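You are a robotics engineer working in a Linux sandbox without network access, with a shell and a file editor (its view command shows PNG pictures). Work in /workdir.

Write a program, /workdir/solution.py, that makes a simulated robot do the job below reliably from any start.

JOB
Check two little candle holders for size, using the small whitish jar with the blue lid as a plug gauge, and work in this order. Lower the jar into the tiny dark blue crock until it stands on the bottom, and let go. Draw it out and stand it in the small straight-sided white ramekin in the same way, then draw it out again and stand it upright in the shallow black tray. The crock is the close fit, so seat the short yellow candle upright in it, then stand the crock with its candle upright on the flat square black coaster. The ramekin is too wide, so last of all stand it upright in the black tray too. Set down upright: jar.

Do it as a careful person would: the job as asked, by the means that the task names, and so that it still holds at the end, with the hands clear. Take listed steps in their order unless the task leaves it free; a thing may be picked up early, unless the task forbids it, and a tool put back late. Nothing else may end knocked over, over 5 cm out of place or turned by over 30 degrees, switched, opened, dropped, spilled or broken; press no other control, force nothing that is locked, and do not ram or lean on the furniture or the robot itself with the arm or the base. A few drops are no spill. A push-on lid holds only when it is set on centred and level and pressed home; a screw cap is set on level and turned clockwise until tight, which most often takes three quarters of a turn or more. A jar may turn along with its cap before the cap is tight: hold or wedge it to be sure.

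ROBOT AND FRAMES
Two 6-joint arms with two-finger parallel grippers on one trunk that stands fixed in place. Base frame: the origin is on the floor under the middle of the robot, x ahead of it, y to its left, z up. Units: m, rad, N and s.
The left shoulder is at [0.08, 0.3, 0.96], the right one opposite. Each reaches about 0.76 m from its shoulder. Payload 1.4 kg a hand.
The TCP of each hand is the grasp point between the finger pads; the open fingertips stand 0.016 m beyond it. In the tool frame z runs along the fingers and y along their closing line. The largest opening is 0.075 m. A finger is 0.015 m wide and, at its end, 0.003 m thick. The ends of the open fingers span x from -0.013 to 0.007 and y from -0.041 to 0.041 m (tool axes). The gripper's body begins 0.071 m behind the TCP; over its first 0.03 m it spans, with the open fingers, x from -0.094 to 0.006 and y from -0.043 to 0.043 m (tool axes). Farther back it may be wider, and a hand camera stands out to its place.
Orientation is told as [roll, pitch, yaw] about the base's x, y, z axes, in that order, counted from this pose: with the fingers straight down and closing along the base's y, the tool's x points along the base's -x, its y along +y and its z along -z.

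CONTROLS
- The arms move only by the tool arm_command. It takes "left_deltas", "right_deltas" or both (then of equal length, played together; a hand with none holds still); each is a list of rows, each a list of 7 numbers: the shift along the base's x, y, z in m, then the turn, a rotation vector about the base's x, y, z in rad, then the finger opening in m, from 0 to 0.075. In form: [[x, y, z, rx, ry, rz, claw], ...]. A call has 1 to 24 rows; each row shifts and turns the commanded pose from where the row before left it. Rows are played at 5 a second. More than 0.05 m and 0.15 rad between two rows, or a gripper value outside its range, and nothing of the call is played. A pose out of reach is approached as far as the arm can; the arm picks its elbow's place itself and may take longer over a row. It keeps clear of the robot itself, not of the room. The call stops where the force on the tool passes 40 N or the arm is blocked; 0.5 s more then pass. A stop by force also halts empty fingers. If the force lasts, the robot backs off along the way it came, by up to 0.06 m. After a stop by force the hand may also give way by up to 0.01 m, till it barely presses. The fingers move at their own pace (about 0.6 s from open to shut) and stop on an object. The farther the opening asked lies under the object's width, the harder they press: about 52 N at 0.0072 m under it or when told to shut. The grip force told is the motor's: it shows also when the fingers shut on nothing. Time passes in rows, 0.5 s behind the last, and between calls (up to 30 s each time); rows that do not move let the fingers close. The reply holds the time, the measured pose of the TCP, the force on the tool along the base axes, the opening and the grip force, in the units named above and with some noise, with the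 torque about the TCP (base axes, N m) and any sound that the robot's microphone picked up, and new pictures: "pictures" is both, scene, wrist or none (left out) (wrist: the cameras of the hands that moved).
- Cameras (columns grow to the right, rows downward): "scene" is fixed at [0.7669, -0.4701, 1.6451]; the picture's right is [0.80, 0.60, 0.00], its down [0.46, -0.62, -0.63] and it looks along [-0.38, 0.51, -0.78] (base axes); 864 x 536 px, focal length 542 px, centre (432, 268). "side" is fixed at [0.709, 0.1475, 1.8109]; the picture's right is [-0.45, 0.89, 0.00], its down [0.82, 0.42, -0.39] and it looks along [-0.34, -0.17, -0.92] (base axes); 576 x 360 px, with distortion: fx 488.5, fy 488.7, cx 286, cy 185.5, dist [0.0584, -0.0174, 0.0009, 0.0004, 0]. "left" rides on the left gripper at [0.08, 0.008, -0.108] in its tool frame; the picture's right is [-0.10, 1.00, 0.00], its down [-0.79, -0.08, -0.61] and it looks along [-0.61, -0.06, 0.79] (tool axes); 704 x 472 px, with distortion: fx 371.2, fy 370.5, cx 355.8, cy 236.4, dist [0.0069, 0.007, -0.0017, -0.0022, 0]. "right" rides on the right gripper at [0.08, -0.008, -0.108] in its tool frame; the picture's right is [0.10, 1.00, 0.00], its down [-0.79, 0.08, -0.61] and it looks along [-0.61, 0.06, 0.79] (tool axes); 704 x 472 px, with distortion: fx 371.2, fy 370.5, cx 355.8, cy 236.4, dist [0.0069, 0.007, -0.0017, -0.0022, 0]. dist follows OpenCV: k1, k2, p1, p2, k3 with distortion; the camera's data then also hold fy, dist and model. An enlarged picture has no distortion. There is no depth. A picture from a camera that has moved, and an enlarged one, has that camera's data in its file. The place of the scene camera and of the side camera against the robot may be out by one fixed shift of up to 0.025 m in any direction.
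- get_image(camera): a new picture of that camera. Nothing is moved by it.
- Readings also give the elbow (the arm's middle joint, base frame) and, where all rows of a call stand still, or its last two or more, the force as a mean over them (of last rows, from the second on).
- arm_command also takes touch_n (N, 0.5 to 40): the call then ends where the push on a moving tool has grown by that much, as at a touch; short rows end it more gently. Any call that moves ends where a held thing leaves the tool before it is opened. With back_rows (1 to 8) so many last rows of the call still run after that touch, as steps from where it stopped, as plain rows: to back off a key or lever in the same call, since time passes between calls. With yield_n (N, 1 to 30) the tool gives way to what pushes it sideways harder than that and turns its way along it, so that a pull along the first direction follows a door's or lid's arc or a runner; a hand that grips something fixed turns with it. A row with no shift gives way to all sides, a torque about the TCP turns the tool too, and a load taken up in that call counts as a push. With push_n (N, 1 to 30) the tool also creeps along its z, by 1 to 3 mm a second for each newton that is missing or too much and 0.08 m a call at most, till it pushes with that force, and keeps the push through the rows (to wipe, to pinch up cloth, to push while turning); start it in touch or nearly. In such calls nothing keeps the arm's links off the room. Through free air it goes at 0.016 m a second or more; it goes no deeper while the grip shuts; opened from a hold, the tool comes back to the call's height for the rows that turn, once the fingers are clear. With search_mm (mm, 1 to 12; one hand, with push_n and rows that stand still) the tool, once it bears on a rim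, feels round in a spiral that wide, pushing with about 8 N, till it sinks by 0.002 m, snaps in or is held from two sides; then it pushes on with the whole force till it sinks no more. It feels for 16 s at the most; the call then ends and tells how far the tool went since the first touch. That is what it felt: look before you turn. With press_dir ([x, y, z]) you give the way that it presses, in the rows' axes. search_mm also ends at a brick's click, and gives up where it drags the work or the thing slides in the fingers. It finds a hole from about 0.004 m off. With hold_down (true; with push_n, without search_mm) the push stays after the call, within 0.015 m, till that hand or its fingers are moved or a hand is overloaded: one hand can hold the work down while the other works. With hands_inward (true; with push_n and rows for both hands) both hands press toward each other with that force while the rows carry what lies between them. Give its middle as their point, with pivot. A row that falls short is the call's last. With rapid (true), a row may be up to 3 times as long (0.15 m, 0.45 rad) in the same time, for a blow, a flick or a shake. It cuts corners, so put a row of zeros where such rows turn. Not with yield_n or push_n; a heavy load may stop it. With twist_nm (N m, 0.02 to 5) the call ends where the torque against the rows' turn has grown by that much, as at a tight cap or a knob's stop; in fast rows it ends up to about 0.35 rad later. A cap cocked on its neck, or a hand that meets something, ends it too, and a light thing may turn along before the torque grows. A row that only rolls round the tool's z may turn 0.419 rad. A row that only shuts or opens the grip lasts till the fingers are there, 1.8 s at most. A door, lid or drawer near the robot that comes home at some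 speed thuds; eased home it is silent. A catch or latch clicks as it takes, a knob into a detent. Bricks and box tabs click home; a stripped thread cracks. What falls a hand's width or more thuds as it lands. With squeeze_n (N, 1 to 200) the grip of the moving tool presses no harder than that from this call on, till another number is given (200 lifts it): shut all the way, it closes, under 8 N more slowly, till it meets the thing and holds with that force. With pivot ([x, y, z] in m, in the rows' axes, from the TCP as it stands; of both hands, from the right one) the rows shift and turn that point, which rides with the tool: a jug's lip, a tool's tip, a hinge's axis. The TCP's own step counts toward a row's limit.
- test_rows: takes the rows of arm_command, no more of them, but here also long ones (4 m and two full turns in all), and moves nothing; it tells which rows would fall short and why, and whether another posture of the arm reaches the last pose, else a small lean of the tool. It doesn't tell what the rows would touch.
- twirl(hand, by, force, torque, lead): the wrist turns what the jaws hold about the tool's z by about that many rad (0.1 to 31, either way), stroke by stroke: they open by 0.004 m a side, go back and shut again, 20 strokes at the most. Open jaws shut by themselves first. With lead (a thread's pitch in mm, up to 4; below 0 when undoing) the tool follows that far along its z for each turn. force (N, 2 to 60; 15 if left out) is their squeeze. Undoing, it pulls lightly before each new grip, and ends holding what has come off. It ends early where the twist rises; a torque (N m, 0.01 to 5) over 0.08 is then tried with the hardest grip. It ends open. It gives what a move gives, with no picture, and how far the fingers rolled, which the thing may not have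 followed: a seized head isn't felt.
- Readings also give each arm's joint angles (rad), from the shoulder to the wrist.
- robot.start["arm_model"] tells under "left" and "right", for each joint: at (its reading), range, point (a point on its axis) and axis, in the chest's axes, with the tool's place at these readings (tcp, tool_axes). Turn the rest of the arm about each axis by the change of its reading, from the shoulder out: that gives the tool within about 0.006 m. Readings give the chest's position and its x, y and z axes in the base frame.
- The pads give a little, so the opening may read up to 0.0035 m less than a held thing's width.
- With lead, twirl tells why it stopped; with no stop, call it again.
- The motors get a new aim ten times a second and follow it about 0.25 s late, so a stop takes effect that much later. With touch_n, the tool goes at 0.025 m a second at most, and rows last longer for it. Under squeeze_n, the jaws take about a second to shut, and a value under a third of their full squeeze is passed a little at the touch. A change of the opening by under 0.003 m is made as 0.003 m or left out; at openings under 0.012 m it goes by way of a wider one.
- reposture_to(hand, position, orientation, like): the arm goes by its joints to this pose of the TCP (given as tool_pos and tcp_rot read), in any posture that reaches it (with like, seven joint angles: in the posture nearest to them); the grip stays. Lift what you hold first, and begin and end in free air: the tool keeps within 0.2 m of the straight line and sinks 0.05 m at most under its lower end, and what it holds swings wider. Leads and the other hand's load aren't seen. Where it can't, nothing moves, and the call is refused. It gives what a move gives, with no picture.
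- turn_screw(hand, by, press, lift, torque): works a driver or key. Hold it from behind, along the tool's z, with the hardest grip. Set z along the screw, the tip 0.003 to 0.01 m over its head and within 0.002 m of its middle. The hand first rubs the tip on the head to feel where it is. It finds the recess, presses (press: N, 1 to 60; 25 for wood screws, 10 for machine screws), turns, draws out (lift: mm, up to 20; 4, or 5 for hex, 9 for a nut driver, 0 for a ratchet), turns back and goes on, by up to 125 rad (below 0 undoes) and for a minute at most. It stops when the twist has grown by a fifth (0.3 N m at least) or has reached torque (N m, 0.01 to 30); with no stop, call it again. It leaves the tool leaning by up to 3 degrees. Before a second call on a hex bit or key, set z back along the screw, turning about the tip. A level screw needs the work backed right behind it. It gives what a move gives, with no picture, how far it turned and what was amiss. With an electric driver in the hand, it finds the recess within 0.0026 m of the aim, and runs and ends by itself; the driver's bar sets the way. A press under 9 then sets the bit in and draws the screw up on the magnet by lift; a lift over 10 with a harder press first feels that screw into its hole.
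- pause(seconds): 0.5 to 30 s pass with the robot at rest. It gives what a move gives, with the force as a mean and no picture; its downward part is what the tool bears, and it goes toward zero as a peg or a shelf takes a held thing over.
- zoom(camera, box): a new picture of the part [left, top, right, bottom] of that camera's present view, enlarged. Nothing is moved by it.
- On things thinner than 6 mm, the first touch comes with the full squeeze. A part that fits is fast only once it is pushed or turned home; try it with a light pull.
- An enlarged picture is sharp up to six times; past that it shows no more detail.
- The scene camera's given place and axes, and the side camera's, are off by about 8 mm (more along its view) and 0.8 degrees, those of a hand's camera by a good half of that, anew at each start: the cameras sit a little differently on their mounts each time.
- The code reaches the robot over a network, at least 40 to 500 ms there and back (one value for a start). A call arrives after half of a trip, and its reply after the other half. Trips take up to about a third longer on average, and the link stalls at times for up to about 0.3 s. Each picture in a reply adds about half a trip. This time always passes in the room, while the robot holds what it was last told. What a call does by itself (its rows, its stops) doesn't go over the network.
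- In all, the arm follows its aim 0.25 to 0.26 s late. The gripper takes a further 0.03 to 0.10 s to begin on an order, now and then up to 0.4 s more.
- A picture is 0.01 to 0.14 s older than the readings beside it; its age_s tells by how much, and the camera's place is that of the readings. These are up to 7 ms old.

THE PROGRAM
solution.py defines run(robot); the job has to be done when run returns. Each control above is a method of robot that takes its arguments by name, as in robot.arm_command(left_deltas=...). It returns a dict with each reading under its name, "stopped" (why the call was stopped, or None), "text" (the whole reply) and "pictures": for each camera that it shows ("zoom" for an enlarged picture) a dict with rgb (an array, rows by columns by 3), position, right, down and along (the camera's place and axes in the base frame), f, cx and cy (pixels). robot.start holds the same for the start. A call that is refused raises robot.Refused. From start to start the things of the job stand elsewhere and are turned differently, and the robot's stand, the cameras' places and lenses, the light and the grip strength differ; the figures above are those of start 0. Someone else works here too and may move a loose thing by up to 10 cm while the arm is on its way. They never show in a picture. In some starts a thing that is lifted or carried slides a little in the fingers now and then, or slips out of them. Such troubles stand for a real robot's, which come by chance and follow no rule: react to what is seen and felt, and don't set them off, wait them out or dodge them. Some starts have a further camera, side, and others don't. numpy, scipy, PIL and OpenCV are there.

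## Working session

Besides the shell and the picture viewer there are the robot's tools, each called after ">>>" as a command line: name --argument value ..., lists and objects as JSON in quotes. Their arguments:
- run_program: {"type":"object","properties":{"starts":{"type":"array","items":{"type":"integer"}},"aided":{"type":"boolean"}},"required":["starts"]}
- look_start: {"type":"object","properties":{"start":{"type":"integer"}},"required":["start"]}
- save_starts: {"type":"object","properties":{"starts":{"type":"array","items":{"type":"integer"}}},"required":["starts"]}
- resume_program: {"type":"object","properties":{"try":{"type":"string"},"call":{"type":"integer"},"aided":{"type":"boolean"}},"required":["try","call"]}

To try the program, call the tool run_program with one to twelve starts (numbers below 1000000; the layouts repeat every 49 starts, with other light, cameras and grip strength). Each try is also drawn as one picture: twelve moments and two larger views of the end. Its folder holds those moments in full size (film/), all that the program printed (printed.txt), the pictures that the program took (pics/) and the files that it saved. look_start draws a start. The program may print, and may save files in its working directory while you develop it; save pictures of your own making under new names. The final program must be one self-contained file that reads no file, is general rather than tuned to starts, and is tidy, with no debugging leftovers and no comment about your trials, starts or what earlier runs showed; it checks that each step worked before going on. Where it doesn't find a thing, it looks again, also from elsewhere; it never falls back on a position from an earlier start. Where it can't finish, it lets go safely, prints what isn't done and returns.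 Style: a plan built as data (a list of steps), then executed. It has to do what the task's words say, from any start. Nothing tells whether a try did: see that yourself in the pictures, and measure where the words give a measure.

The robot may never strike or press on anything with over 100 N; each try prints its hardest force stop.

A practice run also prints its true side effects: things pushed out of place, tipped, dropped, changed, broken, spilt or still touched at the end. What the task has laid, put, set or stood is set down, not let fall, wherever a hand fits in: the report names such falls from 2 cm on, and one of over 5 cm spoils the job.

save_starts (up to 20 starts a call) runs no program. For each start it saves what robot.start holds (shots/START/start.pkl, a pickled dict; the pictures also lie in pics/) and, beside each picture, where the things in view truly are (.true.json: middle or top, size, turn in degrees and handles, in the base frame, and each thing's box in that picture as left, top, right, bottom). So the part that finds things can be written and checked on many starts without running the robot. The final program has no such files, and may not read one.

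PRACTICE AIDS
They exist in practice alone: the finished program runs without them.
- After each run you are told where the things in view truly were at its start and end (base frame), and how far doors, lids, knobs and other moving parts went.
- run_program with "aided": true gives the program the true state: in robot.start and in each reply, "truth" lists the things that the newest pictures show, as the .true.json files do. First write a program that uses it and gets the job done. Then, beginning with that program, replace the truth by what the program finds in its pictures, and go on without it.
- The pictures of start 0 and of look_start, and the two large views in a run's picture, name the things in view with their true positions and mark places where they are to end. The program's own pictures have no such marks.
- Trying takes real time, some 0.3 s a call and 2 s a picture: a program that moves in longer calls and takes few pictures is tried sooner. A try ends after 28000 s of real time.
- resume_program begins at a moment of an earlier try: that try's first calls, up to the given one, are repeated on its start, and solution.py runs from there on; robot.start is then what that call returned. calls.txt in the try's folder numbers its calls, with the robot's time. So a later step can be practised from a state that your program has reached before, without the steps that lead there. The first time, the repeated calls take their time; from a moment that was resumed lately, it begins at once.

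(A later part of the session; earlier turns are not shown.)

```bash
cd /workdir && cat src/5_planner.py src/6_work.py; cat dev/build.sh dev/hook.py
```

```text
# ---------------------------------------------------------------- choosing grips and ways

PINCH = 0.007
GRIP_HEIGHTS = {'jar': [0.067], 'candle': [0.047], 'crock': [0.044, 0.052], 'ramekin': [0.024, 0.03]}
TILTS = np.radians(np.arange(20, 70, 5))
HEADINGS = np.radians(np.arange(-180, 180, 10))
FINGER_POINTS = mm([(6, 0, 16), (6, 3, 16), (-8, 3, 16), (6, 5, 3), (-14, 5, 3), (6, 8, -12), (-28, 8, -12),
                    (6, 15, -30), (6, 0, -30), (-45, 12, -30), (6, 25, -52), (6, 0, -52)])
BODY_POINTS = mm([(6, y, z) for y in (-60, -40, -20, 0, 20, 40, 60) for z in (-65, -98)]
                 + [(-94, y, -70) for y in (-43, 0, 43)] + [(x, 0, -135) for x in (5, 25, 45, 65)]
                 + [(-10, 0, -170), (-10, 0, -210), (-44, 40, -170), (-44, -40, -170)])
CAMERA_POINTS = mm([(x, y, z) for x in (-13, 13) for y in (-13, 13) for z in (2, -26)] + [(0, -13, -12)])
LOWEST_RAY = np.array([0, -0.55, 1])
UNWORKABLE = 50
DETOUR = 5
Grip = namedtuple('Grip', 'hand seat awkwardness')
Move = namedtuple('Move', 'effort grip name holder spot')


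def seat_for(tilt, height):
    """The pose, in the tool's frame, of a thing that is pinched at this height by fingers tilted from its axis."""
    return inverse(frame(UP * height, turn([0, -tilt, 0]) @ DOWN) @ frame(-UP * PINCH))


def stance(place, heading, seat):
    """The tool's pose at which a thing in this seat is at this place, with the hand turned to the heading."""
    grip = inverse(seat)
    return frame(place[:3, 3]) @ spin(heading - np.arctan2(-grip[0, 1], grip[1, 1])) @ grip


def stood_off(tools, back, up):
    return shifted(tools, back * unit(np.cross(UP, tools[..., :3, 1])) + up * UP)


def vantage(hand, tools, aim, back, up):
    """Like `stood_off`, but farther back where the hand's camera would look over the point aimed at."""
    cameras, ahead = shifted(tools, up * UP) @ hand.mount, unit(np.cross(tools[..., :3, 1], UP))
    ray, way = cameras[..., :3, :3] @ LOWEST_RAY, aim - cameras[..., :3, 3]
    needed = dot(ray, ahead) * way[..., 2] / np.minimum(ray[..., 2], -0.1) - dot(way, ahead)
    return stood_off(tools, np.clip(needed, back, back + 0.08)[..., None], up)


def strain(room, plenty):
    """The cost of having so little room; it is prohibitive where there is none."""
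    return 6 * ramp(room, plenty, 0) ** 2 + (room < 0.002) * (UNWORKABLE - 1000 * room)


class Planner:
    def __init__(self, bench, hands):
        self.bench, self.hands = bench, hands
        self.table_spots, self.whim, self.random = [], 0, np.random.default_rng(0)

    def clearance(self, tools, points, apart_from, floor=TABLE):
        """How near the points, given in the tool's frame, come to the table, the arms' feet or the things."""
        points = apply(tools, points).astype(np.float32)
        gaps = points[..., 2] - floor
        for hand in self.hands:
            gaps = np.minimum(gaps, np.linalg.norm((points - hand.base)[..., :2], axis=-1) - 0.06)
        for name, place in self.bench.places.items():
            if name not in apart_from:
                gaps = np.minimum(gaps, SHAPES[name].distance(apply(inverse(place), points)))
        return gaps.min(-1)

    @staticmethod
    def body(hand):
        return np.r_[BODY_POINTS, apply(hand.mount, CAMERA_POINTS)]

    def efforts(self, hand, name, place, seat, depth, moved=()):
        """For each heading, the cost of taking the thing from this place, or of setting it down there."""
        group, holder = list(self.bench.group(name)) + list(moved), self.bench.holder(name, place)
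        tools, aim = stance(place, HEADINGS, seat), place[:3, 3] + UP * max(depth - 0.01, 0)
        tools = np.array([tools, shifted(tools, UP * (depth + 0.014)), vantage(hand, tools, aim, 0.06, depth + 0.03)])
        joints = hand.posture(hand.as_read(tools, 1))
        cost = strain(joints.spare.min(0), 0.03)
        cost += (joints.angles[0, :, 4] - np.pi / 2) ** 2 + 0.3 * joints.angles[0, :, 5] ** 2
        near = cost < max(2 * UNWORKABLE, cost.min() + 1)
        fingers = self.clearance(tools[:, near], np.concatenate(both_fingers(FINGER_POINTS, OPEN)),
                                 group + [holder] * (holder in SNUG))
        body = self.clearance(tools[:, near], self.body(hand), group)
        cost[near] += strain(fingers.min(0), 0.012) + strain(body.min(0), 0.025)
        cost[~near] += 2 * UNWORKABLE
        return cost

    def heading(self, hand, name, place, seat):
        cost = self.efforts(hand, name, place, seat, self.bench.depth(name, place))
        if cost.min() >= UNWORKABLE:
            raise Setback(f'the {hand.side} hand has no room to work with the {name} there')
        return HEADINGS[cost.argmin()]

    def grips(self, name):
        """The ways to hold the thing, its present one first. After setbacks, `whim` varies which is preferred."""
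        present = [Grip(hand, hand.load[name], 0) for hand in self.hands if hand.held == name]
        return present + [Grip(hand, seat_for(tilt, height), ((tilt - 0.5) / 0.45) ** 2 + 1.5 * ramp(tilt, 1, 1.15)
                               + 0.7 * rank + self.whim * self.random.uniform())
                          for hand in self.hands for tilt in TILTS for rank, height in enumerate(GRIP_HEIGHTS[name])]

    def costs(self, name, place, grips, depth=None, moved=()):
        depth = self.bench.depth(name, place) if depth is None else depth
        return np.array([self.efforts(hand, name, place, seat, depth, moved).min() + awkwardness / 2
                         for hand, seat, awkwardness in grips])

    def goal(self, holder, spot):
        """The place at a spot on the floor of a holder, or of the table."""
        position = apply(self.bench.places[holder], spot) if holder else spot
        return frame([*position[:2], self.bench.level(holder)])

    def room_at(self, name, place, holder):
        """How far the thing would stand from all the others."""
        centre = place[:3, 3] + UP * 0.004
        gaps = [SHAPES[other].off_axis(apply(inverse(there), centre)) - SHAPES[other].rim
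                for other, there in self.bench.places.items() if other != holder and other not in self.bench.group(name)]
        return min(gaps, default=1) - SHAPES[name].radius

    def find_table_spots(self, view):
        """Notes the spots among the things where the scene picture shows nothing else than the table and them."""
        places, back = self.bench.places, inverse(self.bench.camera)
        hull = cv2.convexHull(np.float32([place[:2, 3] for place in places.values()]))
        items = [(SHAPES[name], back @ place) for name, place in places.items()]
        patch = np.mgrid[-0.04:0.041:0.01, -0.04:0.041:0.01, TABLE:1].reshape(3, -1).T
        self.table_spots = []
        for spot in np.mgrid[AREA[0]:AREA[1]:0.03, AREA[2]:AREA[3]:0.03, 0:1].reshape(3, -1).T:
            if cv2.pointPolygonTest(hull, tuple(spot[:2]), True) > 0.015:
                points = apply(back, patch + spot)
                pixels = view.pixels(points[uncovered(points, items, None)])
                if len(pixels) < 10 or view.likeness(view.colours(pixels))[WOOD].mean() > 0.8:
                    self.table_spots.append(spot)

    def spots(self, name, holder):
        """The spots where the thing may be stood on the holder, or on the table among the other things."""
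        if holder == 'tray':
            spots = [np.array([x, y, 0]) for x in (-0.065, -0.045, 0, 0.045, 0.065) for y in (-0.012, 0, 0.012)]
            spots = [spot for spot in spots if SHAPES[holder].inset(spot) > SHAPES[name].radius + 0.012]
        else:
            spots = [np.zeros(3)] if holder else self.table_spots
        spare = -0.02 if holder in SNUG + ['coaster'] else 0.025
        return [spot for spot in spots if self.room_at(name, self.goal(holder, spot), holder) > spare]

    def crowding(self, step, spot):
        """The cost of setting down the thing that comes later, with this step's thing standing at the spot."""
        if not step.leave_room_for:
            return 0
        later, before = step.leave_room_for, dict(self.bench.places)
        self.bench.places[step.thing] = self.goal(step.onto, spot)
        grips = [Grip(hand, seat_for(0.75, GRIP_HEIGHTS[later][0]), 0) for hand in self.hands]
        cost = min([self.costs(later, self.goal(step.onto, other), grips).min()
                    for other in self.spots(later, step.onto)], default=UNWORKABLE)
        self.bench.places = before
        return min(cost, 10)

    def next_move(self, step):
        """The best move toward the end of a step: straight there, or first bringing a thing within easier reach."""
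        name, holder, places = step.thing, step.onto, self.bench.places
        grips, spots, held = self.grips(name), self.spots(name, holder), name not in places
        if not spots:
            raise Setback(f'there is no room for the {name}')
        take = np.r_[0, np.full(len(grips) - 1, np.inf)] if held else self.costs(name, places[name], grips)
        give = np.array([self.costs(name, self.goal(holder, spot), grips) + self.crowding(step, spot) for spot in spots])
        at, grip = np.unravel_index((take + give).argmin(), give.shape)
        moves = [Move(take[grip] + give[at, grip], grips[grip], name, holder, spots[at])]
        if holder and moves[0].effort > DETOUR + 3:
            for spot in self.spots(name, None):
                there = self.costs(name, self.goal(None, spot), grips)
                effort = DETOUR + (take + there).min() + (there + give).min()
                moves.append(Move(effort, grips[(take + there).argmin()], name, None, spot))
        if holder in SNUG and moves[0].effort > DETOUR + 3 and not held:
            holds, shape = self.grips(holder), SHAPES[holder]
            fetch = self.costs(holder, places[holder], holds)
            for spot in self.spots(holder, None):
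                there = self.goal(None, spot)
                bring = fetch + self.costs(holder, there, holds)
                after = take + self.costs(name, shifted(there, UP * shape.floor), grips, shape.height - shape.floor, [holder])
                moves.append(Move(DETOUR + bring.min() + after.min(), holds[bring.argmin()], holder, None, spot))
        return min(moves, key=lambda move: move.effort)

    def route(self, hand, end):
        """Poses from where the hand is to the end that keep it and its load clear of everything."""
        start, t = hand.pose, np.linspace(0, 1, 21)[1:]
        straight = twisted(start, np.outer(t, twist_between(start, end)))
        bumps = np.array([np.interp(t, [0, 0.2, 0.5, 0.8, 1], np.eye(5)[k]) for k in (1, 2, 3)]).T
        rings = [apply(seat, SHAPES[name].grid[1:-1:2, ::3].reshape(-1, 3)) for name, seat in hand.load.items()]
        points = np.concatenate([self.body(hand), *both_fingers(FINGER_POINTS, hand.opening), *rings])
        margin = 0.03 if hand.looks else 0.06

        def ways(offsets):
            twists = np.zeros((len(offsets), len(t), 6))
            twists[..., [0, 1, 2, 5]] = bumps @ offsets
            return twisted(straight, twists)

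        def cost(tools):
            steps = np.diff(tools[..., :3, 3], axis=1, prepend=np.tile(start[:3, 3], (len(tools), 1, 1)))
            lengths = np.linalg.norm(steps, axis=-1)
            risk = (strain(self.clearance(tools, points, (), TABLE + 0.012), margin)
                    + strain(hand.posture(hand.as_read(tools, 1)).spare, 0.02))
            return (risk * (0.01 + lengths)).sum(1) + 0.3 * lengths.sum(1) + 2 * (lengths ** 2).sum(1)

        best, spread = np.zeros((3, 4)), np.array([0.04, 0.04, 0.04, 0.15])
        pull = np.r_[unit((hand.base - start[:3, 3] / 2 - end[:3, 3] / 2) * [1, 1, 0]), 0]
        tries = np.array([np.tile(pull * back + [0, 0, up, 0], (3, 1))
                          for back in np.arange(-0.04, 0.2, 0.04) for up in np.arange(0, 0.15, 0.02)])
        for shrink in (1, 0.7, 0.5, 0.35, 0.2, 0.1):
            best = tries[cost(ways(tries)).argmin()]
            tries = np.r_[best[None], best + self.random.normal(size=(50, 3, 4)) * spread * shrink]
        tools = ways(best[None])[0]
        if self.clearance(tools[1:-1], points, ()).min() < 0:
            raise Setback(f'the {hand.side} hand finds no clear way')
        return tools


# ---------------------------------------------------------------- doing the job

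PARKING_TURNS = np.radians([70, 35, 0, 100])
WIDTHS = {'jar': (0.032, 0.045), 'candle': (0.033, 0.043), 'crock': (0.049, 0.058), 'ramekin': (0.066, 0.074)}
ATTEMPTS = 8


class Worker:
    def __init__(self, robot):
        self.robot, self.hands = robot, [Hand(robot, side) for side in ('left', 'right')]
        self.bench = Bench(robot, self.hands)
        self.planner = Planner(self.bench, self.hands)
        self.bench.watch(View(robot.start['pictures']['scene']), self.bench.camera, SURE)

    # ---- getting about

    @staticmethod
    def aloft(hand, heading, distance, height, tilt=0.5):
        position = [*hand.base[:2] + distance * np.array([np.cos(heading), np.sin(heading)]), TABLE + height]
        return stance(frame(position), heading, seat_for(tilt, 0))

    def parking(self, hand, choice):
        """A pose out of the way, over the table if the hand is loaded; the first choice hides least of the things."""
        eye, places = self.bench.camera[:3, 3], [place[:3, 3] for place in self.bench.places.values()]
        rays = unit(np.array([[0.5, 0, TABLE]] + places) - eye)
        if hand.load:
            poses = [stance(frame([*spot[:2], TABLE + 0.045]), np.arctan2(*(spot - hand.base)[1::-1]), hand.load[hand.held])
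                     for spot in self.planner.spots(hand.held, None)]
            poses = [pose for pose in poses if hand.posture(pose).spare > 0.02
                     and self.planner.clearance(pose, self.planner.body(hand), ()) > 0.02] or [hand.pose]
        else:
            poses = [self.aloft(hand, angle * np.sign(hand.base[1]), 0.25, 0.17) for angle in PARKING_TURNS]

        def hiding(tool):
            return ramp(np.linalg.norm(np.cross(hand.limbs(tool)[:, None] - eye, rays), axis=-1).min(0), 0.16, 0.04).sum()

        return sorted(poses, key=hiding)[choice * len(poses) // len(PARKING_TURNS)]

    def travel(self, hand, end):
        for _ in range(2):
            if hand.follow(self.planner.route(hand, end)):
                return
        raise Setback(f'the {hand.side} hand was stopped on its way')

    def park(self, hand, choice=0):
        if hand.parked != choice:
            self.travel(hand, self.parking(hand, choice))
            hand.parked = choice

    def get_ready(self):
        """Lifts the hands over the table's edge and maps the table."""
        for hand in self.hands:
            hand.follow([shifted(hand.pose, UP * max(TABLE + 0.11 - hand.pose[2, 3], 0)), self.parking(hand, 0)])
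            hand.parked = 0
        self.survey()
        view = self.bench.scene_view()
        self.bench.level_camera(view)
        self.planner.find_table_spots(view)

    def viewpoints(self):
        """Pictures of the table with their cameras' poses: past the arms in several postures, then from the hands."""
        for choice in range(3):
            for hand in self.hands:
                self.park(hand, choice)
            yield self.bench.scene_view(), self.bench.camera
        for hand in self.hands:
            self.park(hand)
        for hand in [hand for hand in self.hands if not hand.load]:
            for heading in np.radians([20, -15, -50]) * np.sign(hand.base[1]):
                self.travel(hand, self.aloft(hand, heading, 0.28, 0.17, tilt=0.1))
                yield hand.view(), hand.pose @ hand.mount
            self.park(hand)

    def survey(self):
        """Finds every thing that is not in a hand; for what stays hidden, looks again from elsewhere."""
        missing = [name for name in SURE if not any(name in hand.load for hand in self.hands)]
        for view, camera in self.viewpoints():
            missing = self.bench.watch(view, camera, missing, anywhere=True)
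            if not missing:
                return

    def take_bearings(self, hand, name):
        """A first look from well above the things, to learn how far the hand's readings are out."""
        x, y = self.bench.places[name][:2, 3] - hand.base[:2]
        self.travel(hand, self.aloft(hand, np.arctan2(y, x), np.clip(np.hypot(x, y) - 0.15, 0.25, 0.42), 0.14))
        self.bench.watch(self.bench.scene_view(), self.bench.camera, list(self.bench.places))
        self.bench.look(hand, name)

    def arrive(self, hand, tool, name):
        """Goes to a pose near the named thing, and makes sure that the thing is still there."""
        bench = self.bench
        expected = bench.places.get(name)
        self.travel(hand, tool)
        bench.watch(bench.scene_view(), bench.camera, list(bench.places))
        if name and np.linalg.norm((bench.places[name] - expected)[:2, 3]) > 0.02:
            raise Setback(f'the {name} has been moved')
        bench.look(hand, name)

    # ---- taking and setting down

    def pick_up(self, hand, name, seat):
        bench = self.bench
        heading = self.planner.heading(hand, name, bench.places[name], seat)

        def short_of_it(back, up):
            return stood_off(stance(bench.places[name], heading, seat), back, up)

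        self.arrive(hand, short_of_it(0.06, 0.045), name)
        for back, up in (0.025, 0.015), (0, 0):
            hand.go(short_of_it(back, up))
            bench.look(hand, name)
        hand.go(short_of_it(0, 0), within=0.002)
        hand.grip(0)
        if not WIDTHS[name][0] < hand.opening < WIDTHS[name][1]:
            raise Setback(f'the fingers did not close on the {name}')
        group, seat = bench.group(name), inverse(hand.pose) @ bench.places[name]
        seat[1, 3] -= apply(seat, UP * GRIP_HEIGHTS[name][0])[1]
        hand.load = {other: seat @ offset for other, offset in group.items()}
        for other in group:
            del bench.places[other]
        self.draw_out(hand)

    def draw_out(self, hand):
        """Lifts the load straight up until it is clear of what it stood in or on."""
        start, place = hand.pose, hand.pose @ hand.load[hand.held]
        rise = self.bench.level(self.bench.holder(hand.held, place)) + self.bench.depth(hand.held, place) + 0.018 - place[2, 3]
        for _ in range(10):
            risen = hand.pose[2, 3] - start[2, 3]
            if risen > rise - 0.003:
                return
            hand.follow([shifted(start, UP * min(risen + 0.015, rise + 0.002))], stride=0.012)
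        raise Setback(f'the {hand.held} does not come free')

    def set_down(self, hand, holder, spot):
        bench, planner, name = self.bench, self.planner, hand.held
        heading = planner.heading(hand, name, planner.goal(holder, spot), hand.load[name])
        depth = bench.depth(name, planner.goal(holder, spot))

        def above_it(up):
            return shifted(stance(planner.goal(holder, spot), heading, hand.load[name]), UP * up)

        def overlook(below_rim, back, up):
            aim = planner.goal(holder, spot)[:3, 3] + UP * max(depth - below_rim, 0)
            return vantage(hand, above_it(0), aim, back, depth + up)

        self.arrive(hand, overlook(0.01, 0.06, 0.025), holder)
        hand.go(overlook(0, 0.025, 0.013))
        bench.look(hand, holder, close=True)
        for up in (depth + 0.005, depth - 0.012) if holder in SNUG else (0.012,):
            hand.go(above_it(up), touch_n=TOUCH)
            bench.look(hand, holder, close=True)
        fingertips = apply(above_it(0), FINGER_POINTS)[:, 2].min()
        drop = bench.level(holder) + depth + 0.001 - fingertips if holder in SNUG else 0
        if holder == 'crock':
            hand.go(above_it(0.022), within=0.002, touch_n=TOUCH)
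        if drop > 0:
            hand.go(above_it(drop), within=0.002, touch_n=TOUCH)
        else:
            hand.follow([above_it(0.005)], stride=0.004, touch_n=TOUCH)
            hand.lower_onto(bench.level(holder))
        self.let_go(hand)
        bench.look(hand, name, loose=True)
        place = bench.places[name]
        if bench.holder(name, place) != holder or lean(place) > 0.15 or abs(place[2, 3] - bench.level(holder)) > 0.005:
            raise Setback(f'the {name} does not stand right')
        self.stand(bench.group(name), place)

    def stand(self, group, place):
        name = next(iter(group))
        self.bench.put(group, self.bench.rested(name, frame(place[:3, 3]) @ spin(np.arctan2(place[1, 0], place[0, 0]))))

    def let_go(self, hand):
        """Opens the fingers and draws them back; what they held is taken to stand under them."""
        start, name, load, hand.load = hand.pose, hand.held, hand.load, {}
        if load:
            self.stand({other: inverse(load[name]) @ seat for other, seat in load.items()}, start @ load[name])
        hand.grip(OPEN)
        hand.follow([stood_off(start, 0.01, 0.02), stood_off(start, 0.055, 0.045)], stride=0.012)

    # ---- the steps

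    def carry_out(self, step, put_aside):
        """Makes moves until the step is done. With `put_aside`, a thing in hand is first stood on the table."""
        for _ in range(6):
            held = next((hand.held for hand in self.hands if hand.load), None)
            for name in step.thing, step.onto:
                if name not in self.bench.places and not any(name in hand.load for hand in self.hands):
                    raise Setback(f'the {name} cannot be found')
            move = self.planner.next_move(Step(held, None) if held and (put_aside or held != step.thing) else step)
            hand = move.grip.hand
            if move.effort > UNWORKABLE:
                raise Setback(f'no hand can bring the {step.thing} to the {step.onto}')
            for other in self.hands:
                if other is not hand:
                    self.park(other)
            if not hand.looks:
                self.take_bearings(hand, move.name)
                continue
            if not held:
                self.pick_up(hand, move.name, move.grip.seat)
            self.set_down(hand, move.holder, move.spot)
            if move.holder:
                return
        raise Setback(f'the {step.thing} gets no nearer to the {step.onto}')

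    def recover(self, setback):
        """Gets the hands clear, with what they still hold, and maps the table afresh."""
        for hand in self.hands:
            if hand.load and hand.opening > EMPTY:
                self.draw_out(hand)
            elif hand.load or hand.order != OPEN or self.planner.clearance(hand.pose, FINGER_POINTS, ()) < 0.02:
                self.let_go(hand)
        self.survey()

    def achieve(self, step):
        setback = None
        for attempt in range(ATTEMPTS):
            self.planner.whim = max(attempt - 1, 0)
            try:
                if setback:
                    self.recover(setback)
                self.carry_out(step, put_aside=attempt % 3 == 0)
                return True
            except (Setback, self.robot.Refused) as trouble:
                setback = trouble
                print(f'{step.thing} to {step.onto}: {trouble}')
        return False


def run(robot):
    worker = Worker(robot)
    worker.get_ready()
    for step in PLAN:
        if not worker.achieve(step):
            return
    for hand in worker.hands:
        worker.park(hand)
#!/bin/bash
cd /workdir; if [ "$1" = final ]; then cat src/[0-9]_*.py > solution.py; else cat src/[0-9]_*.py dev/hook.py > solution.py; fi; python -m py_compile solution.py && wc -l solution.py


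# ======== development harness (not part of the final file)
import os, pickle, time, traceback
_NAME={'miniature jar':'jar','miniature blue crock':'crock','ramekin':'ramekin','votive candle':'candle','slate coaster':'coaster','black drip tray':'tray'}
class _D: log=None; n=0; truth={}; pic=None; calls=0; t=0; last=None; worker=None
def _say(*a): print(*a,file=_D.log,flush=True)
def _f(v,k=1000,d=1): return '['+' '.join('%.*f'%(d,x*k) for x in np.ravel(v))+']'
class _Robot:
    def __init__(s,r): s.r=r; s.start=r.start; s.Refused=r.Refused; s.note(r.start)
    def note(s,a):
        for t in a.get('truth') or []:
            if t['name'] in _NAME and 'centre' in t: _D.truth[_NAME[t['name']]]=dict(t,call=_D.calls)
    def __getattr__(s,k):
        def f(**kw):
            a=getattr(s.r,k)(**kw); _D.calls+=1; s.note(a)
            if k=='get_image': _D.pic=a['pictures'][kw['camera']]
            if k=='arm_command':
                h='left' if 'left_deltas' in kw else 'right'; rows=np.array(kw[h+'_deltas']); p=np.array(a[h+'_tool_pos'])
                _say('  c%d t%.0f %s n%d d%s got%s F%s o%.1f g%.0f %s'%(_D.calls,a['time_s'],h[0],len(rows),_f(rows[:,:3].sum(0)),_f(p-_D.last.get(h,p)),_f(a[h+'_ft_force'],1,0),a[h+'_opening']*1000,a[h+'_grip_force'],' '.join(filter(None,[str(a['stopped'] or ''),str(a.get('sound') or '')]))))
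                _D.last[h]=p
                if 'reach' in a['text'] or a['stopped']: _say('  TEXT',a['text'][:300].replace('\n',' | '))
                pickle.dump((_D.calls,h,rows,{q:w for q,w in kw.items() if 'deltas' not in q},{q:w for q,w in a.items() if q not in('pictures','truth')}),_D.moves); _D.moves.flush()
            return a
        return f
def _wrap(cls,name,before=None,after=None):
    old=getattr(cls,name)
    def new(s,*a,**k):
        c=before(s,*a,**k) if before else None
        try: r=old(s,*a,**k)
        except Setback as e:
            if after: after(s,c,e,*a,**k)
            raise
        if after: after(s,c,r,*a,**k)
        return r
    setattr(cls,name,new)
def _state(o): return pickle.dumps({k:v for k,v in o.__dict__.items() if k not in('robot','hands')})
_match=match
def match(view,items,k):
    r=_match(view,items,k); _D.seen=(view,items); return r
def _look0(b,hand,name,**k): return _state(b),_state(hand),hand.pose,dict(hand.load),time.process_time()
def _look1(b,c,r,hand,name,**k):
    _D.n+=1; pickle.dump((c[0],c[1],_D.pic,name,k,dict(_D.truth)),open('looks/%03d.pkl'%_D.n,'wb'))
    view,items=_D.seen; im=_D.pic['rgb'][...,::-1].copy(); txt=[]
    for j,(sh,p) in enumerate(items):
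        n=[q for q in SHAPES if SHAPES[q] is sh]
        if not n: continue
        m=_match(view,items,j); txt.append('%s %.2f/%.1f'%(n[0][:3],*m[:2]))
        for u in outline(view,items,j,110)[1]:
            if np.abs(u).max()<3000: cv2.circle(im,tuple(np.round(u*16).astype(int)),14,(0,0,255),-1,cv2.LINE_AA,4)
    im=im[::-1,::-1].copy(); cv2.putText(im,'%d %s'%(_D.n,name),(5,22),0,.8,(0,0,255),2); cv2.imwrite('looks/%03d.jpg'%_D.n,im)
    tw=twist_between(c[2],hand.pose); out='L%d c%d %s %s: %s | jump%s%s'%(_D.n,_D.calls,hand.side[0],name,' '.join(txt),_f(tw[:3]),_f(tw[3:],57.3))
    if hand.load:
        n=next(iter(hand.load)); sl=twist_between(c[3][n],hand.load[n]); P=hand.pose@hand.load[n]
        out+=' slip%s lean%.1f'%(_f(apply(hand.load[n],UP*SHAPES[n].height)-apply(c[3][n],UP*SHAPES[n].height)),lean(P)*57.3)
        if name and all(_D.truth.get(q,{}).get('call')==_D.calls for q in (n,name)):
            est=apply(P,SHAPES[n].middle)-apply(b.places[name],SHAPES[name].middle); tr=np.array(_D.truth[n]['centre'])-_D.truth[name]['centre']
            out+=' rel%s true%s'%(_f(est),_f(tr,1000,0))
    if k.get('loose'): out+=' z%.1f lean%.1f'%((b.places[name][2,3]-TABLE)*1000,lean(b.places[name])*57.3)
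    _say(out,'%.1fs'%(time.process_time()-c[4]),'FAIL %s'%r if isinstance(r,Setback) else '')
_wrap(Bench,'look',_look0,_look1)
def _watch1(b,c,r,view,camera,names,**k):
    moved=['%s%s'%(n,_f((b.places[n]-c[n])[:2,3],1000,0)) for n in b.places if n in c and np.abs(b.places[n]-c[n]).max()>1e-6]
    _say('W%d c%d unseen %s moved %s'%(_D.w,_D.calls,r,moved),'maperr '+' '.join(n[:3]+_f(b.places[n][:2,3]-_D.truth[n]['centre'][:2],1000,0) for n in b.places if n in _D.truth))
def _watch0(b,view,camera,names,**k):
    _D.w+=1; pickle.dump((_state(b),_D.pic,view.blocked,camera,list(names),k,dict(_D.truth),_D.calls),open('looks/w%03d.pkl'%_D.w,'wb')); return dict(b.places)
_wrap(Bench,'watch',_watch0,_watch1)
def _move1(p,c,m,step):
    if not isinstance(m,Setback): _say('MOVE',m.grip.hand.side,m.name,'>',m.holder,_f(m.spot,1000,0),'tilt %.0f effort %.1f'%(lean(inverse(m.grip.seat)@frame(axes=DOWN))*57.3,m.effort))
_wrap(Planner,'next_move',None,_move1)
_init=Setback.__init__
def _setback(s,*a): _init(s,*a); _say('SETBACK c%d'%_D.calls,*a)
Setback.__init__=_setback
_run=run
def run(robot):
    os.makedirs('looks',exist_ok=True); _D.log=open('dbg.txt','w'); _D.moves=open('moves.pkl','wb'); pickle.dump({q:w for q,w in robot.start.items() if q!='truth'},_D.moves); _D.n=_D.calls=_D.w=0; _D.pic=robot.start['pictures']['scene']; _D.truth={}; _D.last={}
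    try: _run(_Robot(robot))
    except Exception: _say(traceback.format_exc()); raise
```

```bash
cd /workdir && cat dev/holds.py dev/calib.py dev/tp.py dev/t8.py dev/lib.py dev/sb.sh | head -220; ls runs; python dev/holds.py 'runs/009*' | head -50
```

```text
import re,glob,sys
for f in sorted(glob.glob('/workdir/runs/'+sys.argv[1]+'/dbg.txt')):
    out=[];cur=None;name=''
    for l in open(f):
        if l.startswith('MOVE'): name=l.split()[2][:3]
        m=re.match(r'  c(\d+) t(\d+) (\w) .* o(\S+) g(\d+)',l)
        if not m: continue
        o=float(m[4])
        if o<73.5:
            if cur is None: cur=[name+':',o]; 
            elif abs(o-cur[-1])>0.35: cur+=['c'+m[1],o]
        elif cur and m[3]==side: out.append(' '.join(map(str,cur))); cur=None
        if o<73.5: side=m[3]
    print(f.split('/')[-2],' | '.join(out))
from lib import *
import types,sys
def restore(f):
    b,h,pic,name,k,truth=pickle.load(open(f,'rb'))
    H=Hand.__new__(Hand); H.__dict__.update(pickle.loads(h)); B=Bench.__new__(Bench); B.__dict__.update(pickle.loads(b)); B.hands=[H]
    H.robot=types.SimpleNamespace(get_image=lambda camera:{'pictures':{camera:pic}})
    return B,H,pic,name,k,truth
def true_places(truth): return {n:frame([*t['centre'][:2],t['foot_top_z'][0]],turn([0,0,np.radians(t['yaw'])])) for n,t in truth.items()}
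if __name__=='__main__':
    out=[]
    for f in sorted(glob.glob('/workdir/runs/00[79]_start[1-68]/looks/[0-9]*.pkl'))[int(sys.argv[1])::2]:
        B,H,pic,name,k,truth=restore(f)
        try: B.look(H,name)
        except Setback: continue
        last=max(t['call'] for t in truth.values()); T=true_places({n:t for n,t in truth.items() if t['call']==last})
        view=H.view(); cam=H.pose@H.mount
        est={**B.places,**{n:H.pose@s for n,s in H.load.items()}}
        if name not in T: continue
        # relative poses as fitted, with the true heights and offsets for reference
        out.append((f,cam,est,T,list(H.load),name))
    pickle.dump(out,open('/tmp/cal%s.pkl'%sys.argv[1],'wb'))
from lib import *
import types,time,sys
for i in range(int(sys.argv[1]),40,2):
    rb=types.SimpleNamespace(start=load(i)); H=[Hand(rb,h) for h in ('left','right')]; B=Bench(rb,H); v=View(rb.start['pictures']['scene']); B.places=start_truth(i); B.level_camera(v); pl=Planner(B,H); pl.find_table_spots(v); B.places=start_truth(i); out=[]; t=time.time()
    for step in PLAN:
        for k in range(4):
            m=pl.next_move(step); g=pl.goal(m.holder,m.spot)
            tilt=np.degrees(lean(inverse(m.grip.seat)@frame(axes=DOWN)))
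            a=pl.efforts(m.grip.hand,m.name,B.places[m.name],m.grip.seat,B.depth(m.name,B.places[m.name])).min(); b=pl.efforts(m.grip.hand,m.name,g,m.grip.seat,B.depth(m.name,g)).min()
            out.append('%s%s>%s%.0f:%.0f,%.0f'%(m.grip.hand.side[0].upper(),m.name[:3],(m.holder or '___')[:3],tilt,a,b))
            B.put(B.group(m.name),g)
            if m.holder: break
    print(i,len(pl.table_spots),'%.0fs'%(time.time()-t),' '.join(out),flush=True)
from lib import *
import sys,time
CAM=pickle.load(open('cams.pkl','rb'))
for i in range(int(sys.argv[1]),40,2):
    s=load(i); P=start_truth(i)
    for c in ('scene',):
        v=View(s['pictures'][c]); out=[]; t=time.time()
        for n,sh in SHAPES.items():
            yaws={'tray':np.arange(20)*np.pi/20,'coaster':np.arange(6)*np.pi/12}.get(n,[0])
            R=[]
            for p in sweep(v,v.pose,[(sh,np.eye(4))],[frame(UP*TABLE,turn(UP*y)) for y in yaws],(0.05,0.89,-0.6,0.72),4):
                sc=lambda x:[(sh,inverse(v.pose)@shifted(p,x[:3])@nudge([0,0,0,0,0,x[3]]))]
                x=fit(v,sc,[0],[.02,.02,.015,.2],[5,4,3,2,2]); m=match(v,sc(x),0)
                e=np.linalg.norm(v.pixels(apply(sc(x)[0][1],sh.middle))-v.pixels(apply(inverse(CAM[i,c])@P[n],sh.middle)))
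                R.append((e<6,m.quality*min(1,m.shown+0.2)))
            out.append((n,max([q for ok,q in R if ok],default=0),max([q for ok,q in R if not ok],default=0)))
        print(i,c,'%.1fs'%(time.time()-t),' '.join('%s %.2f %.2f'%o for o in out),flush=True)
import glob, pickle, json, numpy as np
exec(''.join(open(f).read() for f in sorted(glob.glob('/workdir/src/[0-9]_*.py'))))
NAME={'miniature jar':'jar','miniature blue crock':'crock','ramekin':'ramekin','votive candle':'candle','slate coaster':'coaster','black drip tray':'tray'}
def load(i): return pickle.load(open(f'/workdir/shots/{i}/start.pkl','rb'))
def places(truth):
    return {NAME[a['name']]:frame([*a['centre'][:2],a['foot_top_z'][0]],turn([0,0,np.radians(a['yaw'])])) for a in truth if a['name'] in NAME and 'centre' in a}
def start_truth(i):
    P={}
    for f in glob.glob(f'/workdir/shots/{i}/pics/*.true.json'): P.update(places(json.load(open(f))['things']))
    return P
def draw(view,rgb,items):
    im=rgb[...,::-1].copy(); im[view.blocked>0]=im[view.blocked>0]//2+np.uint8([0,40,0])
    for k in range(len(items)):
        for u in outline(view,items,k,150)[1]:
            if np.abs(u).max()<3000: cv2.circle(im,tuple(np.round(u*16).astype(int)),12,(0,0,255),-1,cv2.LINE_AA,4)
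    return im
#!/bin/bash
# sb.sh run before after : the log round each setback
grep -B${2:-6} -A${3:-2} SETBACK /workdir/runs/$1/dbg.txt | cut -c1-${4:-215}
003_start0
004_start0
005_start2
005_start6
006_start0
007_start1
007_start2
007_start3
007_start4
007_start5
007_start6
008_start6
009_start3
009_start4
009_start5
009_start6
009_start7
009_start8
010_start7
011_start7
012_start8
013_start7
```

```bash
cd /workdir && python dev/holds.py '009*'; cat dev/grips.py; python dev/grips.py '009*' jar; sed -n 1,90p runs/009_start5/dbg.txt | cut -c1-200
```

```text
009_start3 jar: 40.0 | jar: 37.7 | jar: 40.6 | can: 39.0 | cro: 54.6 | ram: 67.9 c251 66.8 | ram: 66.6
009_start4 jar: 38.2 | jar: 36.9 | jar: 39.3 | can: 38.8 | cro: 54.1 | ram: 69.2 c301 68.8
009_start5 jar: 40.6 | jar: 40.0 | jar: 40.3 | can: 38.9 | cro: 54.6 | ram: 70.8
009_start6 jar: 40.8 | jar: 40.4 | jar: 40.6 | can: 38.9 | cro: 53.9 | ram: 69.8 c251 69.4 c255 69.0
009_start7 jar: 40.3 | jar: 38.9 c81 0.0
009_start8 jar: 38.0 | jar: 38.4 c87 32.7 c88 14.4 | jar: 39.1 c115 37.2 | jar: 40.7 | can: 38.8 | cro: 54.7 c233 54.0 | ram: 70.3
from calib import *
rows=[]
for d in sorted(glob.glob('/workdir/runs/'+sys.argv[1])):
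    prev=None
    for f in sorted(glob.glob(d+'/looks/[0-9]*.pkl')):
        b,h,*_=pickle.load(open(f,'rb')); h=pickle.loads(h); n=next(iter(h['load']),None)
        if n==sys.argv[2] and prev==n and not done:
            g=inverse(h['load'][n]); tip=apply(g,mm([6,0,16])); ax=apply(g,mm([0,0,7])); done=True
            rows.append((tip[2]*1000,h['opening']*1000,ax[2]*1000,np.hypot(*ax[:2])*1000,np.degrees(lean(g@frame(axes=DOWN))),f[14:-4]))
        if n!=prev: done=False
        prev=n
for r in sorted(rows): print('tip %.1f open %.1f axisz %.1f off %.1f tilt %.0f %s'%r)
tip 49.5 open 40.8 axisz 60.4 off 0.4 tilt 34 009_start6/looks/006
tip 53.0 open 40.6 axisz 63.7 off 3.1 tilt 40 009_start3/looks/023
tip 54.9 open 40.3 axisz 65.2 off 0.9 tilt 50 009_start7/looks/006
tip 55.0 open 40.7 axisz 65.7 off 0.8 tilt 40 009_start8/looks/029
tip 55.1 open 40.6 axisz 65.5 off 1.7 tilt 50 009_start5/looks/006
tip 55.3 open 39.8 axisz 65.9 off 2.1 tilt 45 009_start3/looks/006
tip 55.9 open 37.2 axisz 65.5 off 2.2 tilt 61 009_start8/looks/021
tip 56.0 open 40.6 axisz 66.7 off 5.2 tilt 41 009_start6/looks/023
tip 56.5 open 40.4 axisz 66.5 off 2.9 tilt 56 009_start6/looks/014
tip 56.7 open 40.0 axisz 67.1 off 0.4 tilt 50 009_start5/looks/014
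tip 57.6 open 40.3 axisz 68.2 off 1.1 tilt 45 009_start5/looks/023
tip 58.5 open 39.3 axisz 68.3 off 1.9 tilt 59 009_start4/looks/029
tip 58.5 open 38.0 axisz 68.2 off 3.5 tilt 60 009_start8/looks/006
tip 59.6 open 37.7 axisz 68.8 off 2.0 tilt 65 009_start3/looks/014
tip 60.3 open 38.2 axisz 69.5 off 2.6 tilt 65 009_start4/looks/006
tip 62.9 open 36.9 axisz 71.9 off 6.6 tilt 67 009_start4/looks/015
W1 c0 unseen [] moved [] maperr ram[-13 -17] cro[-14 -20] can[-15 -18] jar[-15 -16] tra[-13 -12] coa[-18 -21]
  c1 t10 l n17 d[-164.8 231.9 170.2] got[0.0 0.0 0.0] F[-0 -2 -2] o75.0 g0 
  c2 t14 r n17 d[-163.7 -230.0 171.4] got[0.0 0.0 0.0] F[1 3 -4] o75.0 g0 
W2 c3 unseen [] moved [] maperr ram[-13 -17] cro[-14 -20] can[-15 -18] jar[-15 -16] tra[-13 -12] coa[-18 -21]
MOVE right jar > crock [0 0 0] tilt 45 effort 0.4
  c5 t20 r n24 d[195.3 268.9 -11.8] got[197.2 264.0 -8.4] F[3 -0 4] o75.0 g0 
  c6 t22 r n6 d[-47.0 87.9 -15.6] got[-46.9 88.1 -15.6] F[1 1 0] o75.0 g0 
W3 c7 unseen [] moved [] maperr ram[-15 -17] cro[-16 -20] can[-17 -17] jar[-17 -16] tra[-16 -13] coa[-19 -21]
L1 c8 r jar: ram 0.50/0.6 cro 0.84/0.1 can 0.89/0.7 jar 0.78/1.0 tra 0.79/0.3 coa 1.00/1.0 | jump[-22.2 -26.0 -6.6][-3.4 1.0 -0.9] 0.8s 
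MOVE right jar > crock [0 0 0] tilt 50 effort 0.7
  c9 t29 r n20 d[94.7 71.2 -22.5] got[93.0 71.6 -18.7] F[-2 -2 1] o75.0 g0 
W4 c10 unseen [] moved [] maperr ram[-16 -16] cro[-16 -20] can[-17 -17] jar[-18 -16] tra[-15 -15] coa[-18 -19]
L2 c11 r jar: ram 0.34/0.4 cro 0.71/0.9 can 0.84/1.0 jar 0.79/0.9 tra 0.94/1.0 coa 0.79/0.1 | jump[3.0 2.1 -0.1][-0.2 0.9 -0.2] 0.5s 
  c12 t31 r n4 d[23.7 13.1 -28.2] got[24.1 13.2 -27.6] F[-1 -0 2] o75.0 g0 
  c13 t32 r n1 d[4.7 2.6 -6.6] got[4.3 2.9 -7.9] F[-1 -2 1] o75.0 g0 
L3 c14 r jar: ram 0.32/0.3 cro 0.72/0.8 can 0.78/1.0 jar 0.75/1.0 tra 0.90/0.9 | jump[1.6 0.9 -1.2][0.1 0.1 0.1] 0.5s 
  c15 t34 r n2 d[13.3 7.3 -8.6] got[10.0 5.4 -13.1] F[-3 -2 -0] o75.0 g0 
  c16 t35 r n1 d[9.7 5.3 0.4] got[11.5 6.2 0.9] F[1 0 1] o75.0 g0 
  c17 t36 r n1 d[-1.8 -0.9 -0.5] got[-0.1 0.0 0.2] F[4 2 0] o75.0 g0 
  c18 t36 r n1 d[-1.7 -0.9 -0.7] got[-0.1 0.0 -0.2] F[2 -0 1] o75.0 g0 
  c19 t37 r n1 d[-1.6 -0.9 -0.5] got[-1.6 -0.4 -2.1] F[3 2 0] o75.0 g0 
L4 c20 r jar: ram 0.24/0.3 cro 0.81/0.8 can 0.82/1.0 jar 0.75/1.0 tra 0.85/0.9 | jump[0.4 1.1 -1.0][-0.1 0.2 0.0] 0.5s 
  c21 t39 r n1 d[-0.3 -2.2 2.7] got[-0.9 -1.4 2.1] F[3 2 0] o75.0 g0 
  c22 t42 r n6 d[0.0 0.0 0.0] got[-1.0 -0.9 -0.9] F[1 1 0] o40.6 g32 
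  c23 t43 r n2 d[0.1 0.0 15.0] got[-5.9 -3.5 1.7] F[-4 -2 -4] o40.6 g32 
  c24 t44 r n2 d[6.0 3.5 15.4] got[6.8 3.8 15.2] F[-1 -1 -4] o40.6 g32 
  c25 t50 r n24 d[132.4 -80.8 62.4] got[131.8 -78.1 71.1] F[3 1 0] o40.6 g32 
W5 c26 unseen [] moved [] maperr ram[-16 -16] cro[-15 -19] can[-20 -18] tra[-16 -19] coa[-18 -19]
L5 c27 r crock: jar 0.85/0.8 cro 0.89/0.4 | jump[1.0 0.3 -0.9][-0.0 0.0 -0.1] slip[-0.1 -0.1 -0.3] lean1.3 rel[-57.9 -7.4 98.3] true[-54 -8 97] 0.3s 
  c28 t52 r n3 d[27.3 2.3 -16.3] got[27.5 1.4 -16.3] F[-1 0 -2] o40.6 g32 
  c29 t53 r n1 d[7.6 1.8 -4.4] got[7.9 2.5 -4.3] F[3 0 1] o40.6 g32 
L6 c30 r crock: jar 0.91/0.8 cro 0.69/0.4 | jump[1.1 0.0 -0.9][0.1 -0.1 -0.1] slip[0.1 0.1 -0.2] lean0.2 rel[-23.4 -3.6 77.2] true[-20 -3 76] 0.3s 
  c31 t55 r n2 d[15.8 2.4 -4.9] got[16.2 2.5 -4.7] F[-10 -2 -5] o40.6 g32 
  c32 t56 r n1 d[7.9 1.1 -2.8] got[7.5 1.0 -2.3] F[-9 -2 -6] o40.6 g32 
L7 c33 r crock: jar 0.91/0.8 cro 0.73/0.3 | jump[1.4 0.1 -1.5][0.0 0.0 0.1] slip[-0.2 0.0 0.2] lean0.3 rel[2.8 0.3 69.1] true[4 1 69] 0.3s 
  c34 t57 r n1 d[-1.3 -0.1 -8.2] got[-0.9 -0.4 -8.9] F[2 1 1] o40.6 g32 
  c35 t58 r n1 d[-1.5 0.2 -7.4] got[-1.3 -0.3 -12.6] F[2 0 0] o40.6 g32 
  c36 t59 r n1 d[-0.1 0.4 5.2] got[0.7 0.7 -0.4] F[6 2 0] o40.6 g32 
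  c37 t60 r n1 d[-0.8 -0.3 5.6] got[-0.3 -0.6 5.0] F[8 1 0] o40.6 g32 
L8 c38 r crock: jar 0.86/0.7 cro 0.76/0.6 | jump[0.2 0.5 -1.6][-0.1 0.0 0.1] slip[0.5 0.1 -0.6] lean0.1 rel[0.2 -1.3 50.8] true[2 -1 51] 0.4s 
  c39 t61 r n1 d[-0.1 0.7 -6.4] got[-0.5 0.7 -7.1] F[8 2 0] o40.6 g32 
  c40 t62 r n1 d[0.4 2.1 -6.2] got[0.3 0.6 -2.5] F[5 1 2] o40.6 g32 
  c41 t63 r n1 d[0.1 1.5 -3.7] got[0.0 1.2 -2.6] F[5 1 -0] o40.6 g32 
  c42 t65 r n5 d[0.1 0.4 -18.1] got[-0.2 0.8 -13.4] F[3 0 1] o40.6 g32 
  c43 t66 r n2 d[0.0 0.0 -6.0] got[-0.2 -0.3 -5.4] F[4 1 0] o40.6 g32 
  c44 t67 r n2 d[0.0 0.0 -6.0] got[0.2 -0.5 -4.3] F[1 -0 1] o40.6 g32 
  c45 t68 r n2 d[0.0 0.0 -6.0] got[1.8 0.8 -1.6] F[4 1 3] o40.6 g32 
  c46 t69 r n2 d[0.0 0.0 -6.0] got[2.4 0.5 0.0] F[4 1 2] o40.6 g32 
  c47 t70 r n1 d[0.0 0.0 4.0] got[-0.1 0.0 0.3] F[1 0 0] o40.6 g32 
  c48 t72 r n4 d[0.0 0.0 0.0] got[0.0 0.0 -0.1] F[-1 0 0] o74.5 g0 
  c49 t74 r n7 d[-54.4 -9.1 45.0] got[-51.4 -7.9 43.9] F[6 1 1] o74.5 g0 
L9 c50 r jar: ram 0.97/0.3 cro 0.43/0.6 jar 0.74/0.7 | jump[0.4 -0.1 -0.1][-0.4 -0.0 0.2] z5.1 lean0.6 0.3s 
MOVE right jar > ramekin [0 0 0] tilt 50 effort 0.7
  c51 t79 r n20 d[-0.6 -13.2 4.2] got[-4.5 -12.3 4.4] F[-5 0 -1] o74.5 g0 
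W6 c52 unseen ['crock'] moved [] maperr ram[-15 -16] cro[-24 -19] can[-20 -18] tra[-16 -19] coa[-18 -19] jar[-16 -18]
L10 c53 r jar: ram 0.89/0.5 cro 0.45/0.7 tra 0.60/0.2 jar 0.72/0.7 | jump[-0.0 1.4 1.3][0.0 -0.3 0.1] 0.5s 
  c54 t82 r n4 d[29.5 7.5 -26.4] got[27.1 6.3 -24.2] F[-4 -1 -0] o74.5 g0 
  c55 t83 r n1 d[8.6 2.9 -7.2] got[8.3 2.0 -8.6] F[-7 -0 -2] o74.5 g0 
  c56 t84 r n1 d[0.3 0.9 1.4] got[3.7 1.6 4.8] F[3 1 1] o74.5 g0 
  c57 t85 r n1 d[-3.4 -0.7 -3.5] got[-2.9 -0.5 -4.5] F[4 1 1] o74.5 g0 
L11 c58 r jar: ram 0.74/0.3 cro 0.83/0.8 tra 0.62/0.1 jar 0.84/0.7 | jump[-1.3 -0.9 -0.1][0.1 0.2 -0.2] 0.5s 
  c59 t87 r n2 d[16.2 6.1 -9.9] got[15.4 5.4 -8.6] F[-8 -2 -2] o74.5 g0 
  c60 t88 r n1 d[7.5 4.0 -5.6] got[7.5 3.2 -5.7] F[-6 -1 -3] o74.5 g0 
L12 c61 r jar: cro 0.81/0.7 jar 0.75/0.6 | jump[1.0 -0.6 0.2][0.2 0.0 0.1] 0.3s 
  c62 t89 r n1 d[-1.8 2.0 -0.2] got[-0.3 2.2 -0.1] F[-1 -0 1] o74.5 g0 
  c63 t92 r n6 d[0.0 0.0 0.0] got[-0.1 0.2 -0.3] F[-4 -1 0] o40.0 g32 
  c64 t93 r n2 d[-0.1 -0.0 15.0] got[-4.5 -1.3 4.8] F[-5 -2 -3] o40.0 g33 
  c65 t94 r n2 d[4.4 1.2 15.3] got[2.8 0.9 12.3] F[-7 -2 -3] o40.0 g32 
  c66 t95 r n2 d[1.6 0.3 15.2] got[2.1 0.4 11.7] F[-4 0 -3] o40.0 g32 
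  c67 t96 r n2 d[-0.6 -0.2 15.0] got[0.7 0.6 13.5] F[-8 -2 -5] o40.0 g33 
  c68 t97 r n2 d[-1.4 -0.8 14.9] got[-1.2 -1.1 17.0] F[-10 -2 -5] o40.0 g32 
  c69 t98 r n1 d[-0.2 0.2 10.2] got[-0.5 -0.1 18.1] F[-12 -2 -6] o40.0 g33 
  c70 t103 r n20 d[-139.2 94.3 -23.5] got[-137.7 93.4 -32.2] F[2 0 -0] o40.0 g32 
W7 c71 unseen ['candle', 'coaster'] moved [] maperr ram[-15 -14] cro[-17 -18] can[-20 -18] tra[-18 -19] coa[-18 -19]
L13 c72 r ramekin: jar 0.90/0.8 ram 0.61/0.3 cro 0.90/0.9 tra 0.90/1.0 | jump[0.6 1.1 -0.4][-0.1 0.2 -0.1] slip[-0.1 -0.2 0.7] lean2.1 rel[-50.7 -29.8 70.7] true[-47 -29 71] 0.5s 
  c73 t106 r n3 d[20.8 12.6 -1.8] got[17.1 9.9 1.6] F[-5 -3 -4] o40.0 g33 
  c74 t107 r n2 d[10.8 6.9 -4.0] got[12.0 8.5 -1.6] F[-5 -2 -5] o40.0 g33 
  c75 t108 r n1 d[-1.2 -1.6 -2.5] got[0.0 -0.1 0.4] F[5 2 2] o40.0 g32 
  c76 t109 r n1 d[-1.2 -1.5 -2.9] got[0.0 -1.1 -1.1] F[2 1 -0] o40.0 g33 
  c77 t110 r n1 d[-1.2 -0.4 -1.8] got[-1.5 -0.5 -4.4] F[1 1 0] o40.0 g32 
L14 c78 r ramekin: jar 0.86/0.8 ram 0.81/0.5 cro 0.49/0.5 tra 0.87/1.0 | jump[0.2 0.9 -1.2][0.2 -0.0 -0.0] slip[0.0 -0.1 -0.0] lean0.2 rel[-20.3 -11.5 64.2] true[-19 -11 66] 0.5s 
  c79 t111 r n2 d[13.4 7.8 -2.7] got[11.1 6.2 -4.3] F[-9 -5 -5] o40.0 g33 
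  c80 t112 r n1 d[9.2 5.7 -0.1] got[9.5 5.4 0.7] F[-8 -5 -4] o40.0 g33 
L15 c81 r ramekin: jar 0.84/0.8 ram 0.92/0.3 cro 0.47/0.4 tra 0.88/0.8 | jump[0.6 0.7 -1.0][0.1 -0.2 0.0] slip[0.1 -0.1 -0.2] lean0.5 rel[1.0 0.2 59.7] true[2 1 63] 0.5s 
  c82 t114 r n1 d[-0.4 0.1 -8.7] got[1.2 1.2 -2.2] F[1 0 1] o40.0 g32 
  c83 t116 r n2 d[-1.5 -0.2 -15.2] got[-2.2 -0.8 -19.0] F[-6 -4 -2] o40.0 g33 
  c84 t116 r n1 d[0.7 0.6 3.8] got[-0.6 0.6 0.1] F[-5 -2 -2] o40.0 g33 
  c85 t117 r n1 d[1.3 0.0 3.7] got[1.7 0.3 1.9] F[-2 -1 -2] o40.0 g32 
L16 c86 r ramekin: jar 0.83/0.7 ram 0.91/0.6 cro 0.53/0.4 tra 0.93/0.8 | jump[0.5 0.7 -1.0][-0.0 -0.1 0.0] slip[0.5 0.0 -0.5] lean0.7 rel[0.3 1.1 40.1] true[2 2 43] 0.5s 
  c87 t119 r n2 d[-0.6 -1.5 -7.0] got[0.2 -0.5 -7.0] F[4 2 1] o40.0 g33 
```

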